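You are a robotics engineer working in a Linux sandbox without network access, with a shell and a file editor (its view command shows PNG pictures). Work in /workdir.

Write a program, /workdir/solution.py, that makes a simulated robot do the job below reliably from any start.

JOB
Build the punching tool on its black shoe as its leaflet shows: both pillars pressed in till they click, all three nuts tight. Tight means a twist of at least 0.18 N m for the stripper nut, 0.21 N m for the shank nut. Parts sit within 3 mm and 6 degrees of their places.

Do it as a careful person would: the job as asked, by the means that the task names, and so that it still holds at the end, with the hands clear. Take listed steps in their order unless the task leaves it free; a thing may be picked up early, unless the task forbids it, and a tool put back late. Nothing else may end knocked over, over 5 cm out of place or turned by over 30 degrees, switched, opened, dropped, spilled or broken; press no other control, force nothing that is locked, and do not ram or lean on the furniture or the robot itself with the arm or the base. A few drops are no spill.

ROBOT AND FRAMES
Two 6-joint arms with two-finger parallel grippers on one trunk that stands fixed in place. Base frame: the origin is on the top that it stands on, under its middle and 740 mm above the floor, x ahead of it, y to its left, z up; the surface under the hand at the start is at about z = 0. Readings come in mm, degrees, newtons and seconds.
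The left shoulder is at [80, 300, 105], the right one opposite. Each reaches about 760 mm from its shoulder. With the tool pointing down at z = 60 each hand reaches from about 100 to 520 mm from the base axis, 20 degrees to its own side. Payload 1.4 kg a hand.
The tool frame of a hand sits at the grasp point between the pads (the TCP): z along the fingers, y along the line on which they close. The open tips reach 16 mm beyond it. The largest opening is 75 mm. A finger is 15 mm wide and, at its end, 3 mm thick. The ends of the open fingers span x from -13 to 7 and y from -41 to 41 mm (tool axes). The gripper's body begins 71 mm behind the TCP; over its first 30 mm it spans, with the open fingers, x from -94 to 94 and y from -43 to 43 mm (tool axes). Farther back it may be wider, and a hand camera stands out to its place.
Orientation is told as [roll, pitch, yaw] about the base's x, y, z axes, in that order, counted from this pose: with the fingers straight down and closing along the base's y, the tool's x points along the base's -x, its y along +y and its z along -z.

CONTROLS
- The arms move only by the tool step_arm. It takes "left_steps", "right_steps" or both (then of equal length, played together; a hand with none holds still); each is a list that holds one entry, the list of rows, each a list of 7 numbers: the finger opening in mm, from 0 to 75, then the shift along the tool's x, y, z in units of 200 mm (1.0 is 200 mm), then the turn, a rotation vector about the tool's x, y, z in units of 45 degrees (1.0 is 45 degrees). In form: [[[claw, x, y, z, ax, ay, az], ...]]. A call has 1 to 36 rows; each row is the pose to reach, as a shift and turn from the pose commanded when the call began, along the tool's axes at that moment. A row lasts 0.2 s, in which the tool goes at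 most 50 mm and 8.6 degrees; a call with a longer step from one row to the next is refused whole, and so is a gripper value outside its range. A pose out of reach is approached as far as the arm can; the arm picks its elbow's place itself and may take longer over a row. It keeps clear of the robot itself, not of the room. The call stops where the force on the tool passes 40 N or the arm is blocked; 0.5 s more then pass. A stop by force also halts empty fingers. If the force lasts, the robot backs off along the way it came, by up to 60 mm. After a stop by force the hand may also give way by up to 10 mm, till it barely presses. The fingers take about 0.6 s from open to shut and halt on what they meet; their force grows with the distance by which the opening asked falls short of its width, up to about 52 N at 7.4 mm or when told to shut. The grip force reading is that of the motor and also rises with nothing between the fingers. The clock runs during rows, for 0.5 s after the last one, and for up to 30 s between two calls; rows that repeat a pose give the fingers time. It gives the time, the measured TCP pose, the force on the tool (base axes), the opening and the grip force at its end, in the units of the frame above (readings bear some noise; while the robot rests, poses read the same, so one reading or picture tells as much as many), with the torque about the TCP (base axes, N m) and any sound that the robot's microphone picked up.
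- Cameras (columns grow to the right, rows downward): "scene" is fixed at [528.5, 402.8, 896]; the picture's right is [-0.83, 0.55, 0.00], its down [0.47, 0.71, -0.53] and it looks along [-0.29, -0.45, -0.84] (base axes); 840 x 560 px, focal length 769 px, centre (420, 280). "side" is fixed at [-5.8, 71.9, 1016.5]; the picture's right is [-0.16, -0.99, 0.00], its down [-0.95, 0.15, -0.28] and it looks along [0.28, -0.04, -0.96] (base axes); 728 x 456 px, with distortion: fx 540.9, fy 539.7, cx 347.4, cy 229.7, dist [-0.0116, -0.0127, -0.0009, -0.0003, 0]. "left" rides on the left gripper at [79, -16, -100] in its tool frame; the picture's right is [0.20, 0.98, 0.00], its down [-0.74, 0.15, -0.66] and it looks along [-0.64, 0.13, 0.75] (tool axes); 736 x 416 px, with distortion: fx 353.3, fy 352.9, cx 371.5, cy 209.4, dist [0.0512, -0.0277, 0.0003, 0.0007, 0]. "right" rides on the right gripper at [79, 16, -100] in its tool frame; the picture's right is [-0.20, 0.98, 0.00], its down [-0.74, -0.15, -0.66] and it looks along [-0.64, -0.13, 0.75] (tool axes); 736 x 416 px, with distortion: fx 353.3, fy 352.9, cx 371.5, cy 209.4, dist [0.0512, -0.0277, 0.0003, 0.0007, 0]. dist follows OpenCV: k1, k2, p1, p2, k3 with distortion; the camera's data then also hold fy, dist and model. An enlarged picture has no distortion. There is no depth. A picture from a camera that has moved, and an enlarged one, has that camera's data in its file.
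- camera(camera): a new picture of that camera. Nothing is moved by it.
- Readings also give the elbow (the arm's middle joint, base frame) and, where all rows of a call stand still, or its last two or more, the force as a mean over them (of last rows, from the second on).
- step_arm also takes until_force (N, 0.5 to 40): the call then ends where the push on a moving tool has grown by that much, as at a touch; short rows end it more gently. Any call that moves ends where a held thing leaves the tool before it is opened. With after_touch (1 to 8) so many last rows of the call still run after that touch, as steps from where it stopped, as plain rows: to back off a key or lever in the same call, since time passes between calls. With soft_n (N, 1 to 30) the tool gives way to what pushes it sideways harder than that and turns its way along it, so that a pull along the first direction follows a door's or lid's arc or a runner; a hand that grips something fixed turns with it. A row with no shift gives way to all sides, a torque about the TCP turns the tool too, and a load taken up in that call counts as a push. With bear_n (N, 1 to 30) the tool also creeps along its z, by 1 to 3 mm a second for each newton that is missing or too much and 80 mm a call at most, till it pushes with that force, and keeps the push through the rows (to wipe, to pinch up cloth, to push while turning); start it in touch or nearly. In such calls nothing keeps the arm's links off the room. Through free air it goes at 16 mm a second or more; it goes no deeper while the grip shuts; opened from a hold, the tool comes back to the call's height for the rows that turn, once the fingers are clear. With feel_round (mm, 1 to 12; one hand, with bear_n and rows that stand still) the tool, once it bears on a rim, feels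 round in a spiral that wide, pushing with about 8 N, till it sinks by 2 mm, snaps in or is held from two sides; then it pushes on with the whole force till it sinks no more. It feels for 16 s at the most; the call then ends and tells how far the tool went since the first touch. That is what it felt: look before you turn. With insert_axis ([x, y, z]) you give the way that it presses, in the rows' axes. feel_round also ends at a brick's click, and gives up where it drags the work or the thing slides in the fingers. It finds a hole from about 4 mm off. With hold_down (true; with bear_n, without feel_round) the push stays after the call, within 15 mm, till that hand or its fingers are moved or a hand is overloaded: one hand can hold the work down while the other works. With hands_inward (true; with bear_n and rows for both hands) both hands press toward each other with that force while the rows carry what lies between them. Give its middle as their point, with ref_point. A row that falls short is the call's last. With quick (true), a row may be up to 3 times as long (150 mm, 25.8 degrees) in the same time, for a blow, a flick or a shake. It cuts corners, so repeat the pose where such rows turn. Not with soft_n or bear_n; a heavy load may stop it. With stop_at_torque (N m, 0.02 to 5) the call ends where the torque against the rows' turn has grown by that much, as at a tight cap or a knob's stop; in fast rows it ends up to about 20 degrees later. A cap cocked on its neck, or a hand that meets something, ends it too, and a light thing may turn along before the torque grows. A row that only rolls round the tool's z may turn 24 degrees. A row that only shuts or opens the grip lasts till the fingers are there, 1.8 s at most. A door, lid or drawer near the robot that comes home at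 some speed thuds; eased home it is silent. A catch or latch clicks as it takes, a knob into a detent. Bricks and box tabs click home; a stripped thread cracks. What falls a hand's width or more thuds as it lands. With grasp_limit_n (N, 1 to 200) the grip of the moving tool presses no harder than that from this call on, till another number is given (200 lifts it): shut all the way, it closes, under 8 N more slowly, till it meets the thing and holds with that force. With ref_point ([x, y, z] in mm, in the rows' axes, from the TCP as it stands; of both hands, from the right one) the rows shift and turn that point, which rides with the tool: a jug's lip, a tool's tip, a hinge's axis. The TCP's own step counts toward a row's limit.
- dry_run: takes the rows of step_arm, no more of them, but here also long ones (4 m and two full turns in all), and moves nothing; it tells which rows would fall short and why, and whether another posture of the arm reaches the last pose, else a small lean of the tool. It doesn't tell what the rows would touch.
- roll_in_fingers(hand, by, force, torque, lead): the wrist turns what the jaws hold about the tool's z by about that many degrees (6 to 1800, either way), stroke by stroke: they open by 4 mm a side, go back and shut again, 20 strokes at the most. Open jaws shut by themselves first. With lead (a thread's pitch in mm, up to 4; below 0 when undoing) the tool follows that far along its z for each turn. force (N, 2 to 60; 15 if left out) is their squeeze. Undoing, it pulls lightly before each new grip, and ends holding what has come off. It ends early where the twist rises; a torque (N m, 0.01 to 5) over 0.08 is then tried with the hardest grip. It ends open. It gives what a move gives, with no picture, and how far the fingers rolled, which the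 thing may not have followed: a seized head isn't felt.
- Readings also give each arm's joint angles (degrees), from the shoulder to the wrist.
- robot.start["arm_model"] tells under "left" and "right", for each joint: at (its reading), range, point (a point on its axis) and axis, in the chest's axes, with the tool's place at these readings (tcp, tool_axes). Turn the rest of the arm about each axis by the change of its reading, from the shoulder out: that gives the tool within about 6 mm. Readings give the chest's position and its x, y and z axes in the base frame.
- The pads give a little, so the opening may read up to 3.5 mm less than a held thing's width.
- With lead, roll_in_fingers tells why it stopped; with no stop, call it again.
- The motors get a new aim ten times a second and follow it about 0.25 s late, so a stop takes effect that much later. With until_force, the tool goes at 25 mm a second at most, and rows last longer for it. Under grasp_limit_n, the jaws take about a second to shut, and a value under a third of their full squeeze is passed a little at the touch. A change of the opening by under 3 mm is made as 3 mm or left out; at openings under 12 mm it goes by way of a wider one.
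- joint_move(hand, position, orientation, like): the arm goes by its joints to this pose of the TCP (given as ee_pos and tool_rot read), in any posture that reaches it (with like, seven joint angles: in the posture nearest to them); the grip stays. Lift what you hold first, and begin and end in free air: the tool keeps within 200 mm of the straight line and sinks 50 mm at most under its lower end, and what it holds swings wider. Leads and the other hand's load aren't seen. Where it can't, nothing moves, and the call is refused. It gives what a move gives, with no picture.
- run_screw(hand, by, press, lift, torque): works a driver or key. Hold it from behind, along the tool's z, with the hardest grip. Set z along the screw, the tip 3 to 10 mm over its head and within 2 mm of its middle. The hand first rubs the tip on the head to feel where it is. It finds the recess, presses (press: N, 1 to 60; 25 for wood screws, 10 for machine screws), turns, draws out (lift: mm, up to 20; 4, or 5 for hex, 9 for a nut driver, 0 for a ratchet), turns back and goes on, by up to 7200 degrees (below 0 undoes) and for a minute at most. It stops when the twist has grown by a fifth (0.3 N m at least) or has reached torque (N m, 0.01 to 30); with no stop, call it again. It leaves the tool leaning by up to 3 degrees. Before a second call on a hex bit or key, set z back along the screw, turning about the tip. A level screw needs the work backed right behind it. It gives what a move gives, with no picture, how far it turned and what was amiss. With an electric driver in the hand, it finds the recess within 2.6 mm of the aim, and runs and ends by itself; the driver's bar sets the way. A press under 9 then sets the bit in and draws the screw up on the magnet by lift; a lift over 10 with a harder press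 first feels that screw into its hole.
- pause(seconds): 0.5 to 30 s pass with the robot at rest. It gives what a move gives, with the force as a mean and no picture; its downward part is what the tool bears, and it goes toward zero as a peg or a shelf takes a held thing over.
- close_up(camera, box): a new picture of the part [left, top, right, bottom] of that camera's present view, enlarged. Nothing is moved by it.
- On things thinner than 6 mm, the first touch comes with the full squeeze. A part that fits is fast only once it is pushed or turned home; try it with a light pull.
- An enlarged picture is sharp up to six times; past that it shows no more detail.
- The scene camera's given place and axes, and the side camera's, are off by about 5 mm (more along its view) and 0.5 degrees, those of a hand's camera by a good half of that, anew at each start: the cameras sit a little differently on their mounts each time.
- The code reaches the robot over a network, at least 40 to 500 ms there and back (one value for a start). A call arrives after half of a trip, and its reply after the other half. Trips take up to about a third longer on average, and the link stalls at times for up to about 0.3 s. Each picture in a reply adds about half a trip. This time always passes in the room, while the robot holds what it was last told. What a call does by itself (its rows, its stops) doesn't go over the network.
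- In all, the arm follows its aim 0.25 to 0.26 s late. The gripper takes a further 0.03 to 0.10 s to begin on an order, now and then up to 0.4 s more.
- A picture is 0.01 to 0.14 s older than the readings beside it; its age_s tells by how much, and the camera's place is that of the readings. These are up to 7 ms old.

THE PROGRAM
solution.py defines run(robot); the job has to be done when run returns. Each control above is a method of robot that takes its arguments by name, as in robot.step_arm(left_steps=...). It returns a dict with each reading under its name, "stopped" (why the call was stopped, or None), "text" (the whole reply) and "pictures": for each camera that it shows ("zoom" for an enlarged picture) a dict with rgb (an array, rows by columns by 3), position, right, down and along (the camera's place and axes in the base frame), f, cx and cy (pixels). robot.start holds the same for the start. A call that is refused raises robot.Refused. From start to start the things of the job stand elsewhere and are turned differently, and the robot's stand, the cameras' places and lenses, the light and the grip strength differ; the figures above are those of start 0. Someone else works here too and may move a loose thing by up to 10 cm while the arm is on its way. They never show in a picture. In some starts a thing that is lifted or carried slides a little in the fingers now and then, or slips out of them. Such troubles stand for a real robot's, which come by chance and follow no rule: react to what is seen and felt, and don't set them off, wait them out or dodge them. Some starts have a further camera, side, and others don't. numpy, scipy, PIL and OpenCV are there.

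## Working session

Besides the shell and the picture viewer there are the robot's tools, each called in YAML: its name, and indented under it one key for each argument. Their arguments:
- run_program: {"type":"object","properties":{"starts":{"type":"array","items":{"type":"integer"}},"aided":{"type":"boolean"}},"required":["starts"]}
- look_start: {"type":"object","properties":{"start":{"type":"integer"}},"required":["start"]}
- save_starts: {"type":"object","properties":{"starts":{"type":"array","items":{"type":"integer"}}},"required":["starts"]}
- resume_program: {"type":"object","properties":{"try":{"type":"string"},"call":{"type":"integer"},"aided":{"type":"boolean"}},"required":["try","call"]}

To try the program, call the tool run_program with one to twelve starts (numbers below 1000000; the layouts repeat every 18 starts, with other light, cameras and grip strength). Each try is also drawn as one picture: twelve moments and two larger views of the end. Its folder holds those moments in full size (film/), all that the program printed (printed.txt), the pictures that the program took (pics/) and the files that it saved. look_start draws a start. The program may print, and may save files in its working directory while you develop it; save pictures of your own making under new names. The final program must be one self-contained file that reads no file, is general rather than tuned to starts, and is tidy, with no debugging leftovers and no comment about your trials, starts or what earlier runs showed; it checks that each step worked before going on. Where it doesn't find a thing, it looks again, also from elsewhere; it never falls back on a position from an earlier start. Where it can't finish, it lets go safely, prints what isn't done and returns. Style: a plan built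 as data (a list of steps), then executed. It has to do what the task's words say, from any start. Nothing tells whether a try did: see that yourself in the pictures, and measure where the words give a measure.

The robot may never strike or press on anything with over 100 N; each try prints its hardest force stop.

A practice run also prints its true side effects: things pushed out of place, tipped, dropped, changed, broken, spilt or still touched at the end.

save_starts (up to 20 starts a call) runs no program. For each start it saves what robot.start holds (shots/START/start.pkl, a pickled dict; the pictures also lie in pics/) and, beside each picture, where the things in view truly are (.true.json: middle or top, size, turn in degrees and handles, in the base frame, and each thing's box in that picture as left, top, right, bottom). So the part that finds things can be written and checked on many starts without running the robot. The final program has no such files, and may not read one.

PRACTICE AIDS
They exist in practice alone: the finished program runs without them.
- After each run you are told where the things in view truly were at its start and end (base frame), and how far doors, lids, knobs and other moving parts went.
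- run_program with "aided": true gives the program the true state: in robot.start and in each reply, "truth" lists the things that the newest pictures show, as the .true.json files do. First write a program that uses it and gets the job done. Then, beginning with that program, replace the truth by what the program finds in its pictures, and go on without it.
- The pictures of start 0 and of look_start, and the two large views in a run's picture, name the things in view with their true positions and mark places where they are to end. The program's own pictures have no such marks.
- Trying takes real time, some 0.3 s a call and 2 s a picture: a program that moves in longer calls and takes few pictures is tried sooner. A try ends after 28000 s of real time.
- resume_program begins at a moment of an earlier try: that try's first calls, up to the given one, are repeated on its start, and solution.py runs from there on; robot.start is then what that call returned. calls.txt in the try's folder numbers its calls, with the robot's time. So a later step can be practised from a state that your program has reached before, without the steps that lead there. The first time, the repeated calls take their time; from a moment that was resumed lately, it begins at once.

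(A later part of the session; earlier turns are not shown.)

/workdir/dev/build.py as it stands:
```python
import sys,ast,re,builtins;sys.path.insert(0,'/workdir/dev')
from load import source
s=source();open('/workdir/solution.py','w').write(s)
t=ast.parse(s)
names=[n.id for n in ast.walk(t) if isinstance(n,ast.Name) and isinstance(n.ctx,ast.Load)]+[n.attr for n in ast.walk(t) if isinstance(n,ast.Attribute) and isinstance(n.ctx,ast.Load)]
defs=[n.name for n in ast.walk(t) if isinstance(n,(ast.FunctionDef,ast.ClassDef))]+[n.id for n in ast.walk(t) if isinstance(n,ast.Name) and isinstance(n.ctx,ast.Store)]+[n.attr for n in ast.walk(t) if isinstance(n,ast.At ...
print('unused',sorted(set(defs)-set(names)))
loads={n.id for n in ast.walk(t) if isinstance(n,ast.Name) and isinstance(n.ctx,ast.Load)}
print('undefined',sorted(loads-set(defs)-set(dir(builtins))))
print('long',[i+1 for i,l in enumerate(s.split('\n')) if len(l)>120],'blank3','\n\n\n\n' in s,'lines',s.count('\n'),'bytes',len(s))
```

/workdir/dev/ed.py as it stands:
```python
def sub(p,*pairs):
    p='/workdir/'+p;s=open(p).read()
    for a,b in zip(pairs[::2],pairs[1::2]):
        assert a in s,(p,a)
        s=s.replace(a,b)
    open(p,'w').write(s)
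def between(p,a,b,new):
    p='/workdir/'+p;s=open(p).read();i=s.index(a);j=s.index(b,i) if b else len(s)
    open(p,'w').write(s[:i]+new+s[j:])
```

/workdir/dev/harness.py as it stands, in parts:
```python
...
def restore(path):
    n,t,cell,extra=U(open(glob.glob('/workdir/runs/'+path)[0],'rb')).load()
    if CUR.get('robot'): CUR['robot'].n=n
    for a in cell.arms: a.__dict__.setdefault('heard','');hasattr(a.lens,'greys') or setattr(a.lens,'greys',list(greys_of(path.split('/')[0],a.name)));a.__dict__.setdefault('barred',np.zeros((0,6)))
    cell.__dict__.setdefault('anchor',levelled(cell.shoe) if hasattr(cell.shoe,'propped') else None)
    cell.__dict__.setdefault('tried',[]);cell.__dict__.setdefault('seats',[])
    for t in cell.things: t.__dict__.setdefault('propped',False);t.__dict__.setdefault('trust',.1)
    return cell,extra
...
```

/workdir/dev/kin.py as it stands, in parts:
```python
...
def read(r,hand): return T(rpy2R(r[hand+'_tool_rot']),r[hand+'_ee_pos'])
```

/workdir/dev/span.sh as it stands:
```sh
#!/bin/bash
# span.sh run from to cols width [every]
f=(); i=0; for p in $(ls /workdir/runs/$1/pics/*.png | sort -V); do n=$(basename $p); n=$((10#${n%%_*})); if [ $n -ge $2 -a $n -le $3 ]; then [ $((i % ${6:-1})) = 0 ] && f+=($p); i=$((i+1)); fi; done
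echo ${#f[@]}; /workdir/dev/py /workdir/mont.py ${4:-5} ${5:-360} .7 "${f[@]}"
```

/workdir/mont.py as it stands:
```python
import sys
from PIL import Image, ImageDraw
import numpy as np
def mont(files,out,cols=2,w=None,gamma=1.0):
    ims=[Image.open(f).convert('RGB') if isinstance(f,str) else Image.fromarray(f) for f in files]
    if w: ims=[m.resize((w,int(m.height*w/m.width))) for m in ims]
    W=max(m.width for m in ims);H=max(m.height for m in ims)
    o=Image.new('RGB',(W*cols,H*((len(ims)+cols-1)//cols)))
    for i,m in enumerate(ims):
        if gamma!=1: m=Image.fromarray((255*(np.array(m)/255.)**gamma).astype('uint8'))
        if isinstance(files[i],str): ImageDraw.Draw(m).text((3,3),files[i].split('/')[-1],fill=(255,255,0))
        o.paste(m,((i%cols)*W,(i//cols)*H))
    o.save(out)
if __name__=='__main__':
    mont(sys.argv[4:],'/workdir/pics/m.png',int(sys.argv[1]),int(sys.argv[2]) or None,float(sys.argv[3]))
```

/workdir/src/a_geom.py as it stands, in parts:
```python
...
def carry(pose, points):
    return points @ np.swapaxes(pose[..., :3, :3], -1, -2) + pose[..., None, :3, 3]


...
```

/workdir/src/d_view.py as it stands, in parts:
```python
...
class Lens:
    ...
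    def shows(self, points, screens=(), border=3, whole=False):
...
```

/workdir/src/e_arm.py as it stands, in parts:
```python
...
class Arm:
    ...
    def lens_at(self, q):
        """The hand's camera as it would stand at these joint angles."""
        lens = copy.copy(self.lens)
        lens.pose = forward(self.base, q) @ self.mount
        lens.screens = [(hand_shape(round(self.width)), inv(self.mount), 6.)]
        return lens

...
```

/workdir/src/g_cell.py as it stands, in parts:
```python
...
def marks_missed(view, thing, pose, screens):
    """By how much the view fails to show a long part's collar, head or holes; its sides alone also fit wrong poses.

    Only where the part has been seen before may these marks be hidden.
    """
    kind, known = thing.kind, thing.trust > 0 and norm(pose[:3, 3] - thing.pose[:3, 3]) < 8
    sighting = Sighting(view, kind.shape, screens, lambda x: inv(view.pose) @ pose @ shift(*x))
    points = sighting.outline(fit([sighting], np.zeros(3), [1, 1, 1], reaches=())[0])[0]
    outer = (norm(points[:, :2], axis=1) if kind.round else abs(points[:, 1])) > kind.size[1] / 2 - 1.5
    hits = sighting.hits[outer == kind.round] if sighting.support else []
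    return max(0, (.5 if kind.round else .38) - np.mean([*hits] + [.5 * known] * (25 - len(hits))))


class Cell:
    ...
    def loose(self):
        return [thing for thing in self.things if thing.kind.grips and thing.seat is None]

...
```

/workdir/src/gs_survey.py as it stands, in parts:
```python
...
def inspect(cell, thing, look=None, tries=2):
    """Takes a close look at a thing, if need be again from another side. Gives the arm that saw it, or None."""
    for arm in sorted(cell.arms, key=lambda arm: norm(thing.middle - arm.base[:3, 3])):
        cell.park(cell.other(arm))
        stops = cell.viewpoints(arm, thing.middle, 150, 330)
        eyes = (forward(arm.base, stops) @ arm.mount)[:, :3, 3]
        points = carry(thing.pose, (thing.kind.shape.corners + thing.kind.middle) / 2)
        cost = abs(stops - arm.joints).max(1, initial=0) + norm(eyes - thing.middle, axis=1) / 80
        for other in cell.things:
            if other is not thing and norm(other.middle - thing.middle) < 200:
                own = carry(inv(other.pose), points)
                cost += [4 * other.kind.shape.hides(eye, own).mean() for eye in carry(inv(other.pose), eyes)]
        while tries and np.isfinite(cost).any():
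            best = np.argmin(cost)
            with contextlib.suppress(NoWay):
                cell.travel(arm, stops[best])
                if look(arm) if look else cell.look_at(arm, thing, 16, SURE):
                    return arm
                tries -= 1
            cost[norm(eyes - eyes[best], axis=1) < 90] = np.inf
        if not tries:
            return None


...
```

View /workdir/pics/m.png

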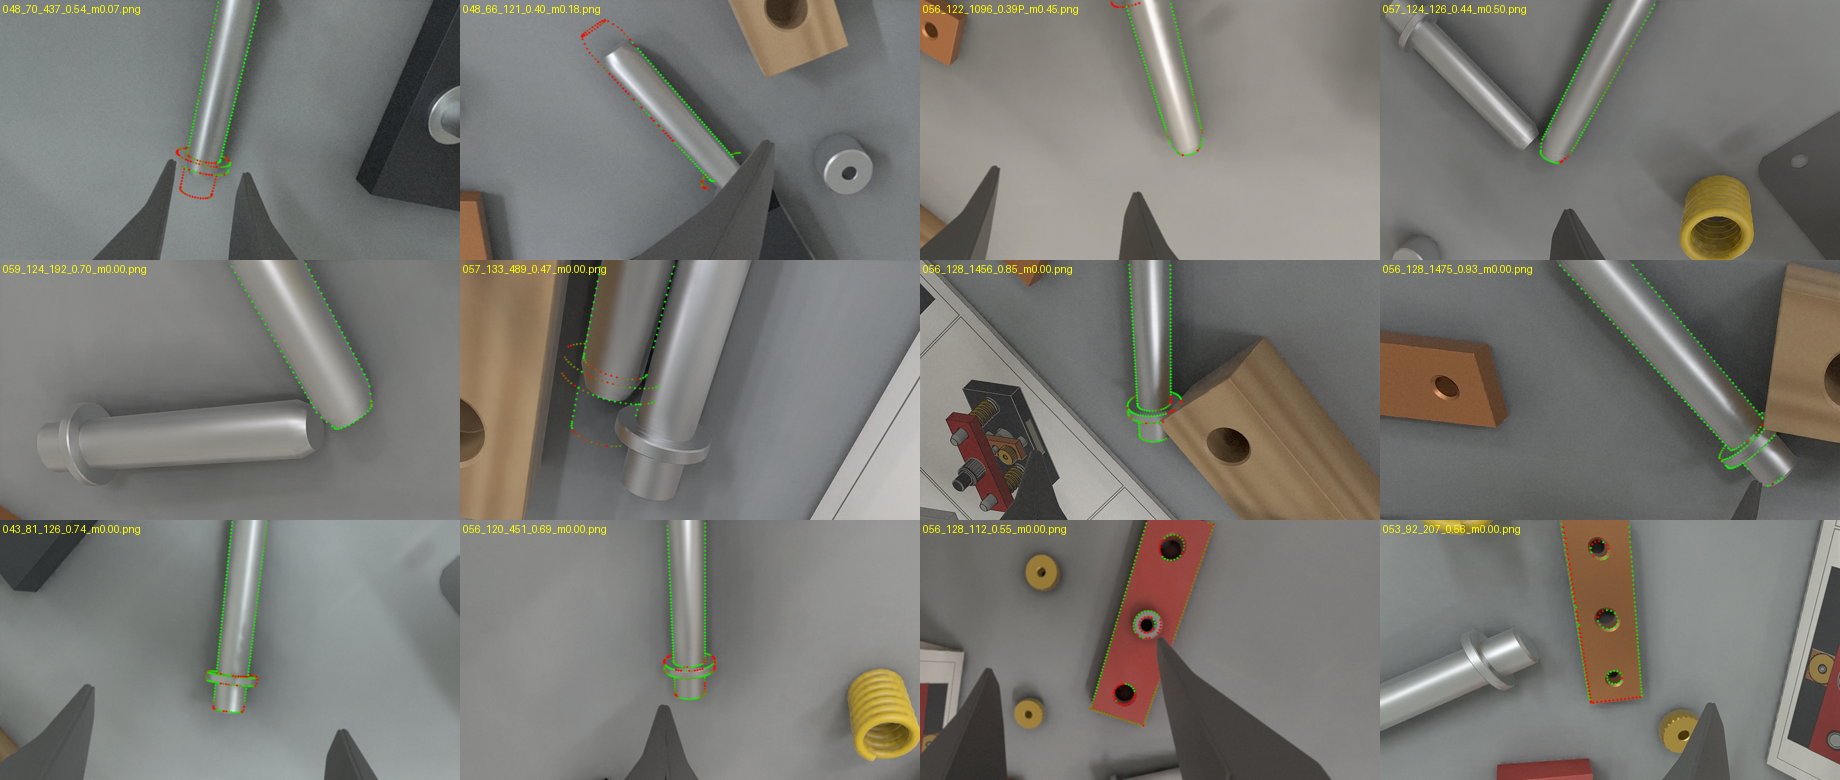

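```bash
cd /workdir; cat > /tmp/e.py <<'E'
from ed import *
sub('src/g_cell.py','(.5 if kind.round else .38) - np.mean([*hits] + [.5 * known]','(.55 if kind.round else .38) - np.mean([*hits] + [.55 * known]')
sub('src/gs_survey.py','''        for other in cell.things:
            if other is not thing and norm(other.middle - thing.middle) < 200:''','''        cost -= [4 * lens.shows(carry(inv(lens.pose), thing.corners)).mean() for lens in map(arm.lens_at, stops)]
        for other in cell.things:
            if other is not thing and norm(other.middle - thing.middle) < 200:''')
E
dev/py /tmp/e.py; cat > /tmp/p.py <<'E'
from harness import *
R=collections.defaultdict(list)
for run in ('057_start144','057_start122','054_start100'):
    cell,_=restore(run+'/ck/*_s02.pkl');cell.park=lambda a:None
    for thing in cell.loose()+[cell.shoe]:
        got=[];cell.travel=lambda a,q:got.append(a.lens_at(q));t=time.time()
        inspect(cell,thing,lambda a:False)
        for l in got: R[thing.kind.name].append((norm(l.pose[:3,3]-thing.middle),l.shows(carry(inv(l.pose),thing.corners)).mean(),time.time()-t))
for k,v in R.items(): print(k,len(v),np.mean(v,0),np.min(v,0))
E
dev/py /tmp/p.py; dev/py /workdir/dev/r167.py | cut -c1-28 | paste - - - - - -; dev/py /workdir/dev/build.py
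```

```text
punch plate 6 [234.7    0.88   0.11] [207.4    0.62   0.09]
stripper bar 6 [225.47   1.     0.11] [218.34   1.     0.1 ]
stripper nut 12 [254.39   1.     0.09] [204.79   1.     0.07]
spring 12 [229.95   0.99   0.11] [183.17   0.88   0.08]
shank nut 6 [212.04   1.     0.1 ] [174.61   1.     0.08]
pillar 12 [256.36   0.99   0.11] [192.71   0.86   0.09]
die 6 [227.04   0.98   0.11] [189.35   0.94   0.1 ]
punch 6 [217.88   1.     0.1 ] [193.55   1.     0.1 ]
shoe 6 [218.52   0.93   0.11] [196.07   0.88   0.09]
[325.   192.    10.92]	163 free fit 0.69090694 [ -6	  true 0 -> 0.68 d 0 a 0 Fal	  true 10 -> 0.68 d 0 a 0 Fa	  true 20 -> 0.68 d 0 a 0 Fa	  true 30 -> 0.68 d 0 a 0 Fa
  true 40 -> 0.68 d 0 a 0 Fa	  rev 0 -> 0.68 d 0 a 0 Fals	  rev 10 -> 0.68 d 0 a 0 Fal	  rev 20 -> 0.68 d 0 a 0 Fal	  rev 30 -> 0.68 d 0 a 0 Fal	  rev 40 -> 0.68 d 0 a 0 Fal
435 free fit 0.84507376 [ 4.	  true 0 -> 0.84 d 0 a 0 Fal	  true 10 -> 0.84 d 0 a 0 Fa	  true 20 -> 0.84 d 0 a 0 Fa	  rev 0 -> 0.84 d 0 a 0 Fals	  rev 10 -> 0.84 d 0 a 0 Fal
  rev 20 -> 0.84 d 0 a 0 Fal					
unused ['_']
undefined ['trouble']
long [] blank3 False lines 2490 bytes 125821
```

```bash
cd /workdir; cp solution.py keep/v076.py; cp -r src keep/src076; python -c "import ast;ast.parse(open('solution.py').read());print('ok')"; head -40 solution.py
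```

```text
ok
"""Build the punching tool on its shoe, step by step as its leaflet shows.

Lengths are in mm and angles in radians; a pose is a 4 x 4 matrix in the base frame.
"""
import collections
import contextlib
import copy
import functools
import itertools
import re

import cv2
import numpy as np
from numpy.linalg import inv, norm
from scipy.optimize import least_squares
from scipy.spatial import ConvexHull, KDTree
from scipy.spatial.transform import Rotation

DEG = np.pi / 180
UP = np.array([0., 0., 1.])


class Trouble(Exception):
    """A step did not work out."""


class NoWay(Trouble):
    """A move was not begun, since it is out of reach or blocked."""


class Barred(NoWay):
    """The robot would not make a move that seemed fine. That is noted, so a new plan will go round it."""


def replanning(action):
    """Lets an action begin anew a few times where the robot bars one of its moves."""
    @functools.wraps(action)
    def attempt(*arguments, **options):
        for _ in range(5):
            with contextlib.suppress(Barred):
```

run_program:
  starts: [167,174,175,176,177,178,179,180,181,182,183,184]

```text
start 167: the program ran to its end; ended at 1310 s after 698 calls; force stops 0; side effects: none; picture: runs/077_start167/film.png
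truly, at the start (base frame, mm): die shoe middle [282.0, 30.0, 28.0], turned 175.0 degrees; die spring middle [206.0, 138.0, 22.0], turned 8.0 degrees; die spring middle [199.0, 229.0, 22.0], turned 56.0 degrees; round die middle [469.0, -41.0, 11.0], turned 43.0 degrees; stripper bar middle [453.0, -257.0, 5.0], turned 179.0 degrees; punch plate middle [339.0, -158.0, 13.0], turned -38.0 degrees; round punch middle [400.0, 245.0, 37.0], turned -90.0 degrees; guide pillar middle [325.0, 192.0, 11.0], turned -105.0 degrees; stripper nut middle [399.0, -4.0, 7.0], turned -80.0 degrees; guide pillar middle [427.0, 48.0, 11.0], turned 177.0 degrees; stripper nut middle [460.0, 16.0, 7.0], turned 5.0 degrees; shank nut middle [91.0, -140.0, 15.0], turned -3.0 degrees; round stone middle [384.0, 422.0, 10.0], turned -90.0 degrees; small round stone middle [332.0, 450.0, 9.0], turned -90.0 degrees; hexagon stone middle [386.0, 478.0, 9.0], turned -76.0 degrees; punching tool leaflet middle [609.0, 45.0, 133.0], turned -91.0 degrees
truly, at the end (base frame, mm): die shoe middle [282.0, 30.0, 28.0], turned 175.0 degrees; die spring middle [337.0, 24.0, 46.0], turned -132.0 degrees; die spring middle [227.0, 34.0, 46.0], turned -174.0 degrees; round die middle [282.0, 30.0, 21.0], turned 68.0 degrees; stripper bar middle [282.0, 29.0, 39.0], turned 175.0 degrees; punch plate middle [282.0, 30.0, 81.0], turned -6.0 degrees; round punch middle [282.0, 30.0, 72.0], turned -142.0 degrees; guide pillar middle [227.0, 34.0, 55.0], turned -154.0 degrees; stripper nut middle [279.0, 0.0, 51.0], turned -93.0 degrees; guide pillar middle [337.0, 25.0, 55.0], turned -65.0 degrees; stripper nut middle [285.0, 60.0, 51.0], turned 8.0 degrees; shank nut middle [282.0, 30.0, 107.0], turned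 -91.0 degrees; hexagon stone middle [278.0, 420.0, 9.0], turned -50.0 degrees; small round stone middle [332.0, 450.0, 9.0], turned -90.0 degrees; round stone middle [384.0, 422.0, 10.0], turned -90.0 degrees; hexagon stone middle [386.0, 478.0, 9.0], turned -76.0 degrees
The punching tool is built.

start 174: the program ran to its end; ended at 1239 s after 687 calls; force stops 0; side effects: none; picture: runs/077_start174/film.png
truly, at the start (base frame, mm): die shoe middle [268.0, -26.0, 28.0], turned -87.0 degrees; die spring middle [312.0, 240.0, 22.0], turned -42.0 degrees; die spring middle [254.0, 225.0, 22.0], turned -53.0 degrees; round die middle [351.0, 53.0, 11.0], turned 113.0 degrees; stripper bar middle [160.0, 80.0, 5.0], turned -30.0 degrees; punch plate middle [216.0, -236.0, 13.0], turned -106.0 degrees; round punch middle [350.0, 195.0, 37.0], turned -90.0 degrees; guide pillar middle [287.0, 101.0, 11.0], turned 102.0 degrees; stripper nut middle [79.0, -54.0, 7.0], turned -138.0 degrees; guide pillar middle [159.0, 183.0, 11.0], turned 142.0 degrees; stripper nut middle [324.0, -195.0, 7.0], turned -8.0 degrees; shank nut middle [346.0, -293.0, 15.0], turned 40.0 degrees; round stone middle [334.0, 372.0, 10.0], turned -90.0 degrees; hexagon stone middle [336.0, 428.0, 9.0], turned -76.0 degrees; small round stone middle [282.0, 400.0, 9.0], turned -90.0 degrees; hexagon stone middle [228.0, 370.0, 9.0], turned -50.0 degrees
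truly, at the end (base frame, mm): die shoe middle [268.0, -26.0, 28.0], turned -87.0 degrees; die spring middle [272.0, -82.0, 46.0], turned -68.0 degrees; die spring middle [265.0, 29.0, 46.0], turned -81.0 degrees; round die middle [268.0, -26.0, 21.0], turned 86.0 degrees; stripper bar middle [268.0, -26.0, 39.0], turned 93.0 degrees; punch plate middle [268.0, -26.0, 81.0], turned -87.0 degrees; round punch middle [268.0, -26.0, 72.0], turned -133.0 degrees; guide pillar middle [271.0, -81.0, 55.0], turned -177.0 degrees; stripper nut middle [298.0, -25.0, 51.0], turned -116.0 degrees; guide pillar middle [265.0, 29.0, 55.0], turned 168.0 degrees; stripper nut middle [238.0, -28.0, 51.0], turned -28.0 degrees; shank nut middle [268.0, -26.0, 107.0], turned 144.0 degrees; hexagon stone middle [228.0, 370.0, 9.0], turned -50.0 degrees; square stone middle [230.0, 430.0, 9.0], turned -70.0 degrees; small round stone middle [282.0, 400.0, 9.0], turned -90.0 degrees; round stone middle [334.0, 372.0, 10.0], turned -90.0 degrees
The punching tool is built.

start 175: the program ran to its end; ended at 1163 s after 673 calls; force stops 0; side effects: none; picture: runs/077_start175/film.png
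truly, at the start (base frame, mm): die shoe middle [343.0, -198.0, 28.0], turned -90.0 degrees; die spring middle [150.0, -59.0, 22.0], turned -4.0 degrees; die spring middle [235.0, 66.0, 22.0], turned 98.0 degrees; round die middle [155.0, 94.0, 11.0], turned -83.0 degrees; stripper bar middle [403.0, -447.0, 5.0], turned 42.0 degrees; punch plate middle [196.0, -174.0, 13.0], turned -118.0 degrees; round punch middle [400.0, 45.0, 37.0], turned -90.0 degrees; guide pillar middle [301.0, 23.0, 11.0], turned -99.0 degrees; stripper nut middle [313.0, -415.0, 7.0], turned 147.0 degrees; guide pillar middle [486.0, 134.0, 11.0], turned 90.0 degrees; stripper nut middle [138.0, -435.0, 7.0], turned -72.0 degrees; shank nut middle [438.0, -219.0, 15.0], turned -52.0 degrees; hexagon stone middle [386.0, 278.0, 9.0], turned -76.0 degrees; round stone middle [384.0, 222.0, 10.0], turned -90.0 degrees; small round stone middle [332.0, 250.0, 9.0], turned -90.0 degrees; square stone middle [280.0, 280.0, 9.0], turned -70.0 degrees
truly, at the end (base frame, mm): die shoe middle [343.0, -198.0, 28.0], turned -90.0 degrees; die spring middle [344.0, -253.0, 46.0], turned -98.0 degrees; die spring middle [343.0, -143.0, 46.0], turned -67.0 degrees; round die middle [343.0, -197.0, 21.0], turned -68.0 degrees; stripper bar middle [344.0, -197.0, 39.0], turned 90.0 degrees; punch plate middle [343.0, -198.0, 81.0], turned 90.0 degrees; round punch middle [344.0, -198.0, 72.0], turned -116.0 degrees; guide pillar middle [343.0, -253.0, 55.0], turned -104.0 degrees; stripper nut middle [313.0, -198.0, 51.0], turned -148.0 degrees; guide pillar middle [343.0, -143.0, 55.0], turned -168.0 degrees; stripper nut middle [373.0, -197.0, 51.0], turned 25.0 degrees; shank nut middle [343.0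, -198.0, 107.0], turned 107.0 degrees; square stone middle [280.0, 280.0, 9.0], turned -70.0 degrees; hexagon stone middle [278.0, 220.0, 9.0], turned -50.0 degrees; small round stone middle [332.0, 250.0, 9.0], turned -90.0 degrees; hexagon stone middle [386.0, 278.0, 9.0], turned -76.0 degrees
put on the first stripper nut: the stripper nut has slipped out of the fingers
press the second pillar till it clicks: no clear way for the arm
The punching tool is built.

start 176: the program ran to its end; ended at 1111 s after 718 calls; force stops 0; side effects: none; picture: runs/077_start176/film.png
truly, at the start (base frame, mm): die shoe middle [330.0, -50.0, 28.0], turned -90.0 degrees; die spring middle [469.0, 74.0, 22.0], turned 147.0 degrees; die spring middle [120.0, -108.0, 22.0], turned -10.0 degrees; round die middle [153.0, -46.0, 11.0], turned -81.0 degrees; stripper bar middle [221.0, -17.0, 5.0], turned 15.0 degrees; punch plate middle [377.0, -231.0, 13.0], turned -94.0 degrees; round punch middle [400.0, 145.0, 37.0], turned -90.0 degrees; guide pillar middle [150.0, 6.0, 20.0], turned 91.0 degrees; stripper nut middle [407.0, 19.0, 7.0], turned 133.0 degrees; guide pillar middle [166.0, 184.0, 11.0], turned 67.0 degrees; stripper nut middle [311.0, -337.0, 7.0], turned -179.0 degrees; shank nut middle [260.0, -198.0, 15.0], turned 44.0 degrees; round stone middle [384.0, 322.0, 10.0], turned -90.0 degrees; hexagon stone middle [386.0, 378.0, 9.0], turned -76.0 degrees; small round stone middle [332.0, 350.0, 9.0], turned -90.0 degrees; hexagon stone middle [278.0, 320.0, 9.0], turned -50.0 degrees
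truly, at the end (base frame, mm): die shoe middle [330.0, -50.0, 28.0], turned -90.0 degrees; die spring middle [330.0, 5.0, 46.0], turned 116.0 degrees; die spring middle [330.0, -105.0, 46.0], turned -70.0 degrees; round die middle [330.0, -50.0, 21.0], turned -113.0 degrees; stripper bar middle [329.0, -50.0, 39.0], turned -90.0 degrees; punch plate middle [330.0, -50.0, 81.0], turned -90.0 degrees; round punch middle [330.0, -50.0, 72.0], turned -109.0 degrees; guide pillar middle [330.0, 5.0, 55.0], turned -165.0 degrees; stripper nut middle [360.0, -50.0, 51.0], turned 114.0 degrees; guide pillar middle [330.0, -105.0, 55.0], turned -166.0 degrees; stripper nut middle [300.0, -50.0, 51.0], turned 158.0 degrees; shank nut middle [330.0, -50.0, 107.0], turned 144.0 degrees; square stone middle [280.0, 380.0, 9.0], turned -70.0 degrees; hexagon stone middle [278.0, 320.0, 9.0], turned -50.0 degrees; small round stone middle [332.0, 350.0, 9.0], turned -90.0 degrees; round stone middle [384.0, 322.0, 10.0], turned -90.0 degrees
The punching tool is built.

start 177: the program ran to its end; ended at 1069 s after 688 calls; force stops 0; side effects: none; picture: runs/077_start177/film.png
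truly, at the start (base frame, mm): die shoe middle [346.0, -54.0, 28.0], turned -93.0 degrees; die spring middle [235.0, 124.0, 22.0], turned -121.0 degrees; die spring middle [453.0, 70.0, 22.0], turned -26.0 degrees; round die middle [333.0, 93.0, 11.0], turned -177.0 degrees; stripper bar middle [450.0, -71.0, 5.0], turned 147.0 degrees; punch plate middle [208.0, -239.0, 13.0], turned -34.0 degrees; round punch middle [400.0, 145.0, 37.0], turned -90.0 degrees; guide pillar middle [263.0, -98.0, 11.0], turned -32.0 degrees; stripper nut middle [459.0, -182.0, 7.0], turned 129.0 degrees; guide pillar middle [209.0, -45.0, 11.0], turned 79.0 degrees; stripper nut middle [261.0, -39.0, 7.0], turned -13.0 degrees; shank nut middle [385.0, -295.0, 15.0], turned 145.0 degrees; round stone middle [384.0, 322.0, 10.0], turned -90.0 degrees; hexagon stone middle [386.0, 378.0, 9.0], turned -76.0 degrees; hexagon stone middle [278.0, 320.0, 9.0], turned -50.0 degrees; necklace leaflet middle [609.0, 540.0, 133.0], turned -90.0 degrees
truly, at the end (base frame, mm): die shoe middle [345.0, -54.0, 28.0], turned -93.0 degrees; die spring middle [348.0, 1.0, 46.0], turned -138.0 degrees; die spring middle [343.0, -109.0, 46.0], turned -29.0 degrees; round die middle [346.0, -54.0, 21.0], turned 135.0 degrees; stripper bar middle [345.0, -55.0, 39.0], turned 87.0 degrees; punch plate middle [345.0, -54.0, 81.0], turned 87.0 degrees; round punch middle [345.0, -54.0, 72.0], turned -107.0 degrees; guide pillar middle [343.0, -109.0, 55.0], turned -168.0 degrees; stripper nut middle [315.0, -53.0, 51.0], turned 129.0 degrees; guide pillar middle [348.0, 1.0, 55.0], turned -168.0 degrees; stripper nut middle [375.0, -56.0, 51.0], turned -43.0 degrees; shank nut middle [345.0, -54.0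, 107.0], turned 172.0 degrees; hexagon stone middle [278.0, 320.0, 9.0], turned -50.0 degrees; round stone middle [384.0, 322.0, 10.0], turned -90.0 degrees; hexagon stone middle [386.0, 378.0, 9.0], turned -76.0 degrees; necklace leaflet middle [609.0, 540.0, 133.0], turned -90.0 degrees
The punching tool is built.

start 178: the program did not end by itself; ended at 179 s after 109 calls; force stops 0; side effects: none; picture: runs/077_start178/film.png
truly, at the start (base frame, mm): die shoe middle [340.0, -19.0, 28.0], turned 134.0 degrees; die spring middle [394.0, 294.0, 22.0], turned -177.0 degrees; die spring middle [114.0, 207.0, 22.0], turned 88.0 degrees; round die middle [276.0, 136.0, 11.0], turned 115.0 degrees; stripper bar middle [205.0, -46.0, 5.0], turned -34.0 degrees; punch plate middle [141.0, -147.0, 13.0], turned 13.0 degrees; round punch middle [350.0, 145.0, 37.0], turned -90.0 degrees; guide pillar middle [164.0, 79.0, 11.0], turned 93.0 degrees; stripper nut middle [417.0, -185.0, 7.0], turned -41.0 degrees; guide pillar middle [112.0, 123.0, 11.0], turned 21.0 degrees; stripper nut middle [306.0, -206.0, 7.0], turned 143.0 degrees; shank nut middle [-4.0, -101.0, 15.0], turned -93.0 degrees; round stone middle [334.0, 322.0, 10.0], turned -90.0 degrees; hexagon stone middle [336.0, 378.0, 9.0], turned -76.0 degrees; small round stone middle [282.0, 350.0, 9.0], turned -90.0 degrees; hexagon stone middle [228.0, 320.0, 9.0], turned -50.0 degrees
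truly, at the end (base frame, mm): die shoe middle [340.0, -19.0, 28.0], turned 134.0 degrees; die spring middle [394.0, 294.0, 22.0], turned -177.0 degrees; die spring middle [114.0, 207.0, 22.0], turned 88.0 degrees; round die middle [276.0, 136.0, 11.0], turned 115.0 degrees; stripper bar middle [205.0, -46.0, 5.0], turned -34.0 degrees; punch plate middle [141.0, -147.0, 13.0], turned 13.0 degrees; round punch middle [350.0, 145.0, 37.0], turned -90.0 degrees; guide pillar middle [164.0, 79.0, 11.0], turned 93.0 degrees; stripper nut middle [417.0, -185.0, 7.0], turned -41.0 degrees; guide pillar middle [112.0, 123.0, 11.0], turned 21.0 degrees; stripper nut middle [306.0, -206.0, 7.0], turned 143.0 degrees; shank nut middle [-4.0, -101.0, 15.0], turned -93.0 degrees; square stone middle [230.0, 380.0, 9.0], turned -70.0 degrees; hexagon stone middle [228.0, 320.0, 9.0], turned -50.0 degrees; small round stone middle [282.0, 350.0, 9.0], turned -90.0 degrees; punching tool leaflet middle [559.0, -50.0, 133.0], turned -90.0 degrees

start 179: the program ran to its end; ended at 1023 s after 654 calls; force stops 0; side effects: none; picture: runs/077_start179/film.png
truly, at the start (base frame, mm): die shoe middle [326.0, -230.0, 28.0], turned 179.0 degrees; die spring middle [280.0, 29.0, 22.0], turned 126.0 degrees; die spring middle [410.0, -143.0, 22.0], turned 105.0 degrees; round die middle [301.0, -116.0, 11.0], turned -72.0 degrees; stripper bar middle [327.0, -360.0, 5.0], turned -170.0 degrees; punch plate middle [165.0, -415.0, 13.0], turned 54.0 degrees; round punch middle [400.0, 45.0, 37.0], turned -90.0 degrees; guide pillar middle [222.0, 102.0, 11.0], turned 159.0 degrees; stripper nut middle [433.0, -424.0, 7.0], turned 48.0 degrees; guide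 pillar middle [440.0, -51.0, 11.0], turned -170.0 degrees; stripper nut middle [397.0, -364.0, 7.0], turned -95.0 degrees; shank nut middle [155.0, -141.0, 15.0], turned 43.0 degrees; hexagon stone middle [386.0, 278.0, 9.0], turned -76.0 degrees; round stone middle [384.0, 222.0, 10.0], turned -90.0 degrees; small round stone middle [332.0, 250.0, 9.0], turned -90.0 degrees; square stone middle [280.0, 280.0, 9.0], turned -70.0 degrees
truly, at the end (base frame, mm): die shoe middle [326.0, -230.0, 28.0], turned 179.0 degrees; die spring middle [271.0, -229.0, 46.0], turned 80.0 degrees; die spring middle [382.0, -231.0, 46.0], turned 58.0 degrees; round die middle [326.0, -231.0, 21.0], turned -148.0 degrees; stripper bar middle [327.0, -230.0, 39.0], turned 179.0 degrees; punch plate middle [326.0, -230.0, 81.0], turned 178.0 degrees; round punch middle [326.0, -230.0, 72.0], turned -121.0 degrees; guide pillar middle [271.0, -229.0, 55.0], turned -107.0 degrees; stripper nut middle [327.0, -200.0, 51.0], turned 55.0 degrees; guide pillar middle [381.0, -231.0, 55.0], turned -105.0 degrees; stripper nut middle [326.0, -260.0, 51.0], turned -91.0 degrees; shank nut middle [326.0, -230.0, 107.0], turned -152.0 degrees; square stone middle [280.0, 280.0, 9.0], turned -70.0 degrees; small round stone middle [332.0, 250.0, 9.0], turned -90.0 degrees; hexagon stone middle [386.0, 278.0, 9.0], turned -76.0 degrees; round stone middle [384.0, 222.0, 10.0], turned -90.0 degrees
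The punching tool is built.

start 180: the program ran to its end; ended at 1012 s after 655 calls; force stops 0; side effects: none; picture: runs/077_start180/film.png
truly, at the start (base frame, mm): die shoe middle [330.0, -50.0, 28.0], turned -90.0 degrees; die spring middle [231.0, -39.0, 22.0], turned -11.0 degrees; die spring middle [476.0, -7.0, 22.0], turned -32.0 degrees; round die middle [217.0, 118.0, 11.0], turned -98.0 degrees; stripper bar middle [277.0, -242.0, 5.0], turned -111.0 degrees; punch plate middle [112.0, -110.0, 13.0], turned 135.0 degrees; round punch middle [400.0, 145.0, 37.0], turned -90.0 degrees; guide pillar middle [443.0, 104.0, 11.0], turned -83.0 degrees; stripper nut middle [479.0, -284.0, 7.0], turned -78.0 degrees; guide pillar middle [442.0, -199.0, 11.0], turned 160.0 degrees; stripper nut middle [394.0, -292.0, 7.0], turned 89.0 degrees; shank nut middle [241.0, -105.0, 15.0], turned -55.0 degrees; round stone middle [384.0, 322.0, 10.0], turned -90.0 degrees; hexagon stone middle [386.0, 378.0, 9.0], turned -76.0 degrees; small round stone middle [332.0, 350.0, 9.0], turned -90.0 degrees; hexagon stone middle [278.0, 320.0, 9.0], turned -50.0 degrees
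truly, at the end (base frame, mm): die shoe middle [330.0, -50.0, 28.0], turned -90.0 degrees; die spring middle [330.0, 5.0, 46.0], turned 4.0 degrees; die spring middle [330.0, -105.0, 46.0], turned -31.0 degrees; round die middle [330.0, -50.0, 21.0], turned 83.0 degrees; stripper bar middle [330.0, -50.0, 39.0], turned -90.0 degrees; punch plate middle [330.0, -50.0, 81.0], turned 90.0 degrees; round punch middle [330.0, -50.0, 72.0], turned -121.0 degrees; guide pillar middle [330.0, 5.0, 55.0], turned 164.0 degrees; stripper nut middle [360.0, -50.0, 51.0], turned -58.0 degrees; guide pillar middle [330.0, -105.0, 55.0], turned -93.0 degrees; stripper nut middle [300.0, -50.0, 51.0], turned 97.0 degrees; shank nut middle [330.0, -50.0, 107.0], turned 173.0 degrees; hexagon stone middle [278.0, 320.0, 9.0], turned -50.0 degrees; small round stone middle [332.0, 350.0, 9.0], turned -90.0 degrees; round stone middle [384.0, 322.0, 10.0], turned -90.0 degrees; hexagon stone middle [386.0, 378.0, 9.0], turned -76.0 degrees
The punching tool is built.

start 181: the program ran to its end; ended at 1199 s after 671 calls; force stops 0; side effects: none; picture: runs/077_start181/film.png
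truly, at the start (base frame, mm): die shoe middle [295.0, -7.0, 28.0], turned -164.0 degrees; die spring middle [159.0, 119.0, 22.0], turned 37.0 degrees; die spring middle [143.0, 15.0, 22.0], turned 134.0 degrees; round die middle [382.0, 171.0, 11.0], turned 156.0 degrees; stripper bar middle [-10.0, -200.0, 5.0], turned 168.0 degrees; punch plate middle [262.0, -430.0, 13.0], turned -9.0 degrees; round punch middle [300.0, 145.0, 37.0], turned -90.0 degrees; guide pillar middle [343.0, 178.0, 11.0], turned 162.0 degrees; stripper nut middle [334.0, -258.0, 7.0], turned 46.0 degrees; guide pillar middle [136.0, -80.0, 11.0], turned -148.0 degrees; stripper nut middle [185.0, -158.0, 7.0], turned 145.0 degrees; shank nut middle [289.0, -159.0, 15.0], turned -136.0 degrees; round stone middle [284.0, 322.0, 10.0], turned -90.0 degrees; hexagon stone middle [286.0, 378.0, 9.0], turned -76.0 degrees; small round stone middle [232.0, 350.0, 9.0], turned -90.0 degrees; hexagon stone middle [178.0, 320.0, 9.0], turned -50.0 degrees
truly, at the end (base frame, mm): die shoe middle [295.0, -8.0, 28.0], turned -164.0 degrees; die spring middle [242.0, -23.0, 46.0], turned 52.0 degrees; die spring middle [348.0, 8.0, 46.0], turned 163.0 degrees; round die middle [295.0, -8.0, 21.0], turned 172.0 degrees; stripper bar middle [295.0, -7.0, 39.0], turned -164.0 degrees; punch plate middle [295.0, -8.0, 81.0], turned 16.0 degrees; round punch middle [295.0, -8.0, 72.0], turned -104.0 degrees; guide pillar middle [348.0, 8.0, 55.0], turned 8.0 degrees; stripper nut middle [304.0, -36.0, 51.0], turned 99.0 degrees; guide pillar middle [242.0, -23.0, 55.0], turned -59.0 degrees; stripper nut middle [287.0, 21.0, 51.0], turned 93.0 degrees; shank nut middle [295.0, -8.0, 107.0],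 turned 172.0 degrees; small round stone middle [232.0, 350.0, 9.0], turned -90.0 degrees; hexagon stone middle [178.0, 320.0, 9.0], turned -50.0 degrees; hexagon stone middle [286.0, 378.0, 9.0], turned -76.0 degrees; round stone middle [284.0, 322.0, 10.0], turned -90.0 degrees
The punching tool is built.

start 182: the program ran to its end; ended at 1179 s after 770 calls; force stops 0; side effects: none; picture: runs/077_start182/film.png
truly, at the start (base frame, mm): die shoe middle [217.0, 88.0, 28.0], turned 106.0 degrees; die spring middle [347.0, -73.0, 22.0], turned -74.0 degrees; die spring middle [315.0, 206.0, 22.0], turned 25.0 degrees; round die middle [348.0, 50.0, 11.0], turned 76.0 degrees; stripper bar middle [440.0, -64.0, 5.0], turned 4.0 degrees; punch plate middle [373.0, -275.0, 13.0], turned 91.0 degrees; round punch middle [400.0, 145.0, 37.0], turned -90.0 degrees; guide pillar middle [325.0, -155.0, 11.0], turned -147.0 degrees; stripper nut middle [462.0, -291.0, 7.0], turned 10.0 degrees; guide pillar middle [426.0, 60.0, 11.0], turned -130.0 degrees; stripper nut middle [443.0, -178.0, 7.0], turned -179.0 degrees; shank nut middle [57.0, -143.0, 15.0], turned 28.0 degrees; round stone middle [384.0, 322.0, 10.0], turned -90.0 degrees; hexagon stone middle [386.0, 378.0, 9.0], turned -76.0 degrees; small round stone middle [332.0, 350.0, 9.0], turned -90.0 degrees; hexagon stone middle [278.0, 320.0, 9.0], turned -50.0 degrees
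truly, at the end (base frame, mm): die shoe middle [217.0, 88.0, 28.0], turned 106.0 degrees; die spring middle [201.0, 140.0, 46.0], turned -58.0 degrees; die spring middle [232.0, 34.0, 46.0], turned -3.0 degrees; round die middle [218.0, 87.0, 21.0], turned 47.0 degrees; stripper bar middle [217.0, 87.0, 39.0], turned -74.0 degrees; punch plate middle [217.0, 88.0, 81.0], turned 106.0 degrees; round punch middle [217.0, 87.0, 72.0], turned -135.0 degrees; guide pillar middle [233.0, 35.0, 55.0], turned -62.0 degrees; stripper nut middle [246.0, 96.0, 51.0], turned 53.0 degrees; guide pillar middle [202.0, 140.0, 55.0], turned 92.0 degrees; stripper nut middle [188.0, 79.0, 51.0], turned -155.0 degrees; shank nut middle [217.0, 88.0, 107.0], turned 143.0 degrees; square stone middle [280.0, 380.0, 9.0], turned -70.0 degrees; hexagon stone middle [278.0, 320.0, 9.0], turned -50.0 degrees; small round stone middle [332.0, 350.0, 9.0], turned -90.0 degrees; round stone middle [384.0, 322.0, 10.0], turned -90.0 degrees
find the shoe: the right hand does not see the shoe
The punching tool is built.

start 183: the program ran to its end; ended at 1320 s after 858 calls; force stops 0; side effects: none; picture: runs/077_start183/film.png
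truly, at the start (base frame, mm): die shoe middle [340.0, -41.0, 28.0], turned -169.0 degrees; die spring middle [172.0, 180.0, 22.0], turned -67.0 degrees; die spring middle [298.0, 172.0, 22.0], turned -22.0 degrees; round die middle [100.0, -64.0, 11.0], turned -31.0 degrees; stripper bar middle [143.0, -235.0, 5.0], turned 84.0 degrees; punch plate middle [170.0, -396.0, 13.0], turned -88.0 degrees; round punch middle [350.0, 95.0, 37.0], turned -90.0 degrees; guide pillar middle [360.0, 185.0, 11.0], turned 159.0 degrees; stripper nut middle [130.0, -123.0, 7.0], turned -70.0 degrees; guide pillar middle [153.0, -28.0, 11.0], turned -5.0 degrees; stripper nut middle [211.0, -89.0, 7.0], turned 55.0 degrees; shank nut middle [322.0, -143.0, 15.0], turned 3.0 degrees; round stone middle [334.0, 272.0, 10.0], turned -90.0 degrees; hexagon stone middle [336.0, 328.0, 9.0], turned -76.0 degrees; small round stone middle [282.0, 300.0, 9.0], turned -90.0 degrees; square stone middle [230.0, 330.0, 9.0], turned -70.0 degrees
truly, at the end (base frame, mm): die shoe middle [340.0, -41.0, 28.0], turned -169.0 degrees; die spring middle [394.0, -29.0, 46.0], turned -43.0 degrees; die spring middle [286.0, -52.0, 46.0], turned -42.0 degrees; round die middle [339.0, -41.0, 21.0], turned 25.0 degrees; stripper bar middle [339.0, -40.0, 39.0], turned 11.0 degrees; punch plate middle [339.0, -41.0, 81.0], turned 11.0 degrees; round punch middle [340.0, -41.0, 72.0], turned 30.0 degrees; guide pillar middle [286.0, -51.0, 55.0], turned -169.0 degrees; stripper nut middle [334.0, -11.0, 51.0], turned -55.0 degrees; guide pillar middle [393.0, -30.0, 55.0], turned -75.0 degrees; stripper nut middle [345.0, -70.0, 51.0], turned 33.0 degrees; shank nut middle [339.0, -41.0, 107.0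], turned -104.0 degrees; square stone middle [230.0, 330.0, 9.0], turned -70.0 degrees; hexagon stone middle [228.0, 270.0, 9.0], turned -50.0 degrees; small round stone middle [282.0, 300.0, 9.0], turned -90.0 degrees; hexagon stone middle [336.0, 328.0, 9.0], turned -76.0 degrees
put on the second stripper nut: the stripper nut has slipped out of the fingers
stand the first pillar in its bore: the left hand has no room to hold the pillar
slide the punch plate onto the pillars: the punch plate is not seen in the fingers
slide the punch plate onto the pillars: the punch plate is not seen in the fingers
The punching tool is built.

start 184: the program ran to its end; ended at 1044 s after 719 calls; force stops 0; side effects: none; picture: runs/077_start184/film.png
truly, at the start (base frame, mm): die shoe middle [324.0, -172.0, 28.0], turned -89.0 degrees; die spring middle [473.0, 90.0, 22.0], turned -54.0 degrees; die spring middle [215.0, -190.0, 22.0], turned -120.0 degrees; round die middle [341.0, 153.0, 11.0], turned 73.0 degrees; stripper bar middle [270.0, -318.0, 5.0], turned 172.0 degrees; punch plate middle [176.0, -421.0, 13.0], turned -69.0 degrees; round punch middle [400.0, 45.0, 37.0], turned -90.0 degrees; guide pillar middle [431.0, -28.0, 11.0], turned -144.0 degrees; stripper nut middle [417.0, -160.0, 7.0], turned -113.0 degrees; guide pillar middle [249.0, 60.0, 11.0], turned -86.0 degrees; stripper nut middle [425.0, -227.0, 7.0], turned 93.0 degrees; shank nut middle [378.0, -431.0, 15.0], turned 151.0 degrees; hexagon stone middle [386.0, 278.0, 9.0], turned -76.0 degrees; round stone middle [384.0, 222.0, 10.0], turned -90.0 degrees; small round stone middle [332.0, 250.0, 9.0], turned -90.0 degrees; square stone middle [280.0, 280.0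, 9.0], turned -70.0 degrees
truly, at the end (base frame, mm): die shoe middle [324.0, -172.0, 28.0], turned -89.0 degrees; die spring middle [326.0, -227.0, 46.0], turned -81.0 degrees; die spring middle [323.0, -117.0, 46.0], turned 106.0 degrees; round die middle [324.0, -173.0, 21.0], turned -166.0 degrees; stripper bar middle [324.0, -172.0, 39.0], turned 91.0 degrees; punch plate middle [324.0, -172.0, 81.0], turned -89.0 degrees; round punch middle [324.0, -172.0, 72.0], turned -106.0 degrees; guide pillar middle [325.0, -227.0, 55.0], turned -141.0 degrees; stripper nut middle [354.0, -172.0, 51.0], turned -105.0 degrees; guide pillar middle [323.0, -117.0, 55.0], turned 151.0 degrees; stripper nut middle [294.0, -173.0, 51.0], turned 87.0 degrees; shank nut middle [324.0, -172.0, 107.0], turned 127.0 degrees; square stone middle [280.0, 280.0, 9.0], turned -70.0 degrees; hexagon stone middle [278.0, 220.0, 9.0], turned -50.0 degrees; small round stone middle [332.0, 250.0, 9.0], turned -90.0 degrees; hexagon stone middle [386.0, 278.0, 9.0], turned -76.0 degrees
The punching tool is built.
```

```bash
cd /workdir; dev/span.sh 077_start178 60 200 6 305
```

```text
19
```

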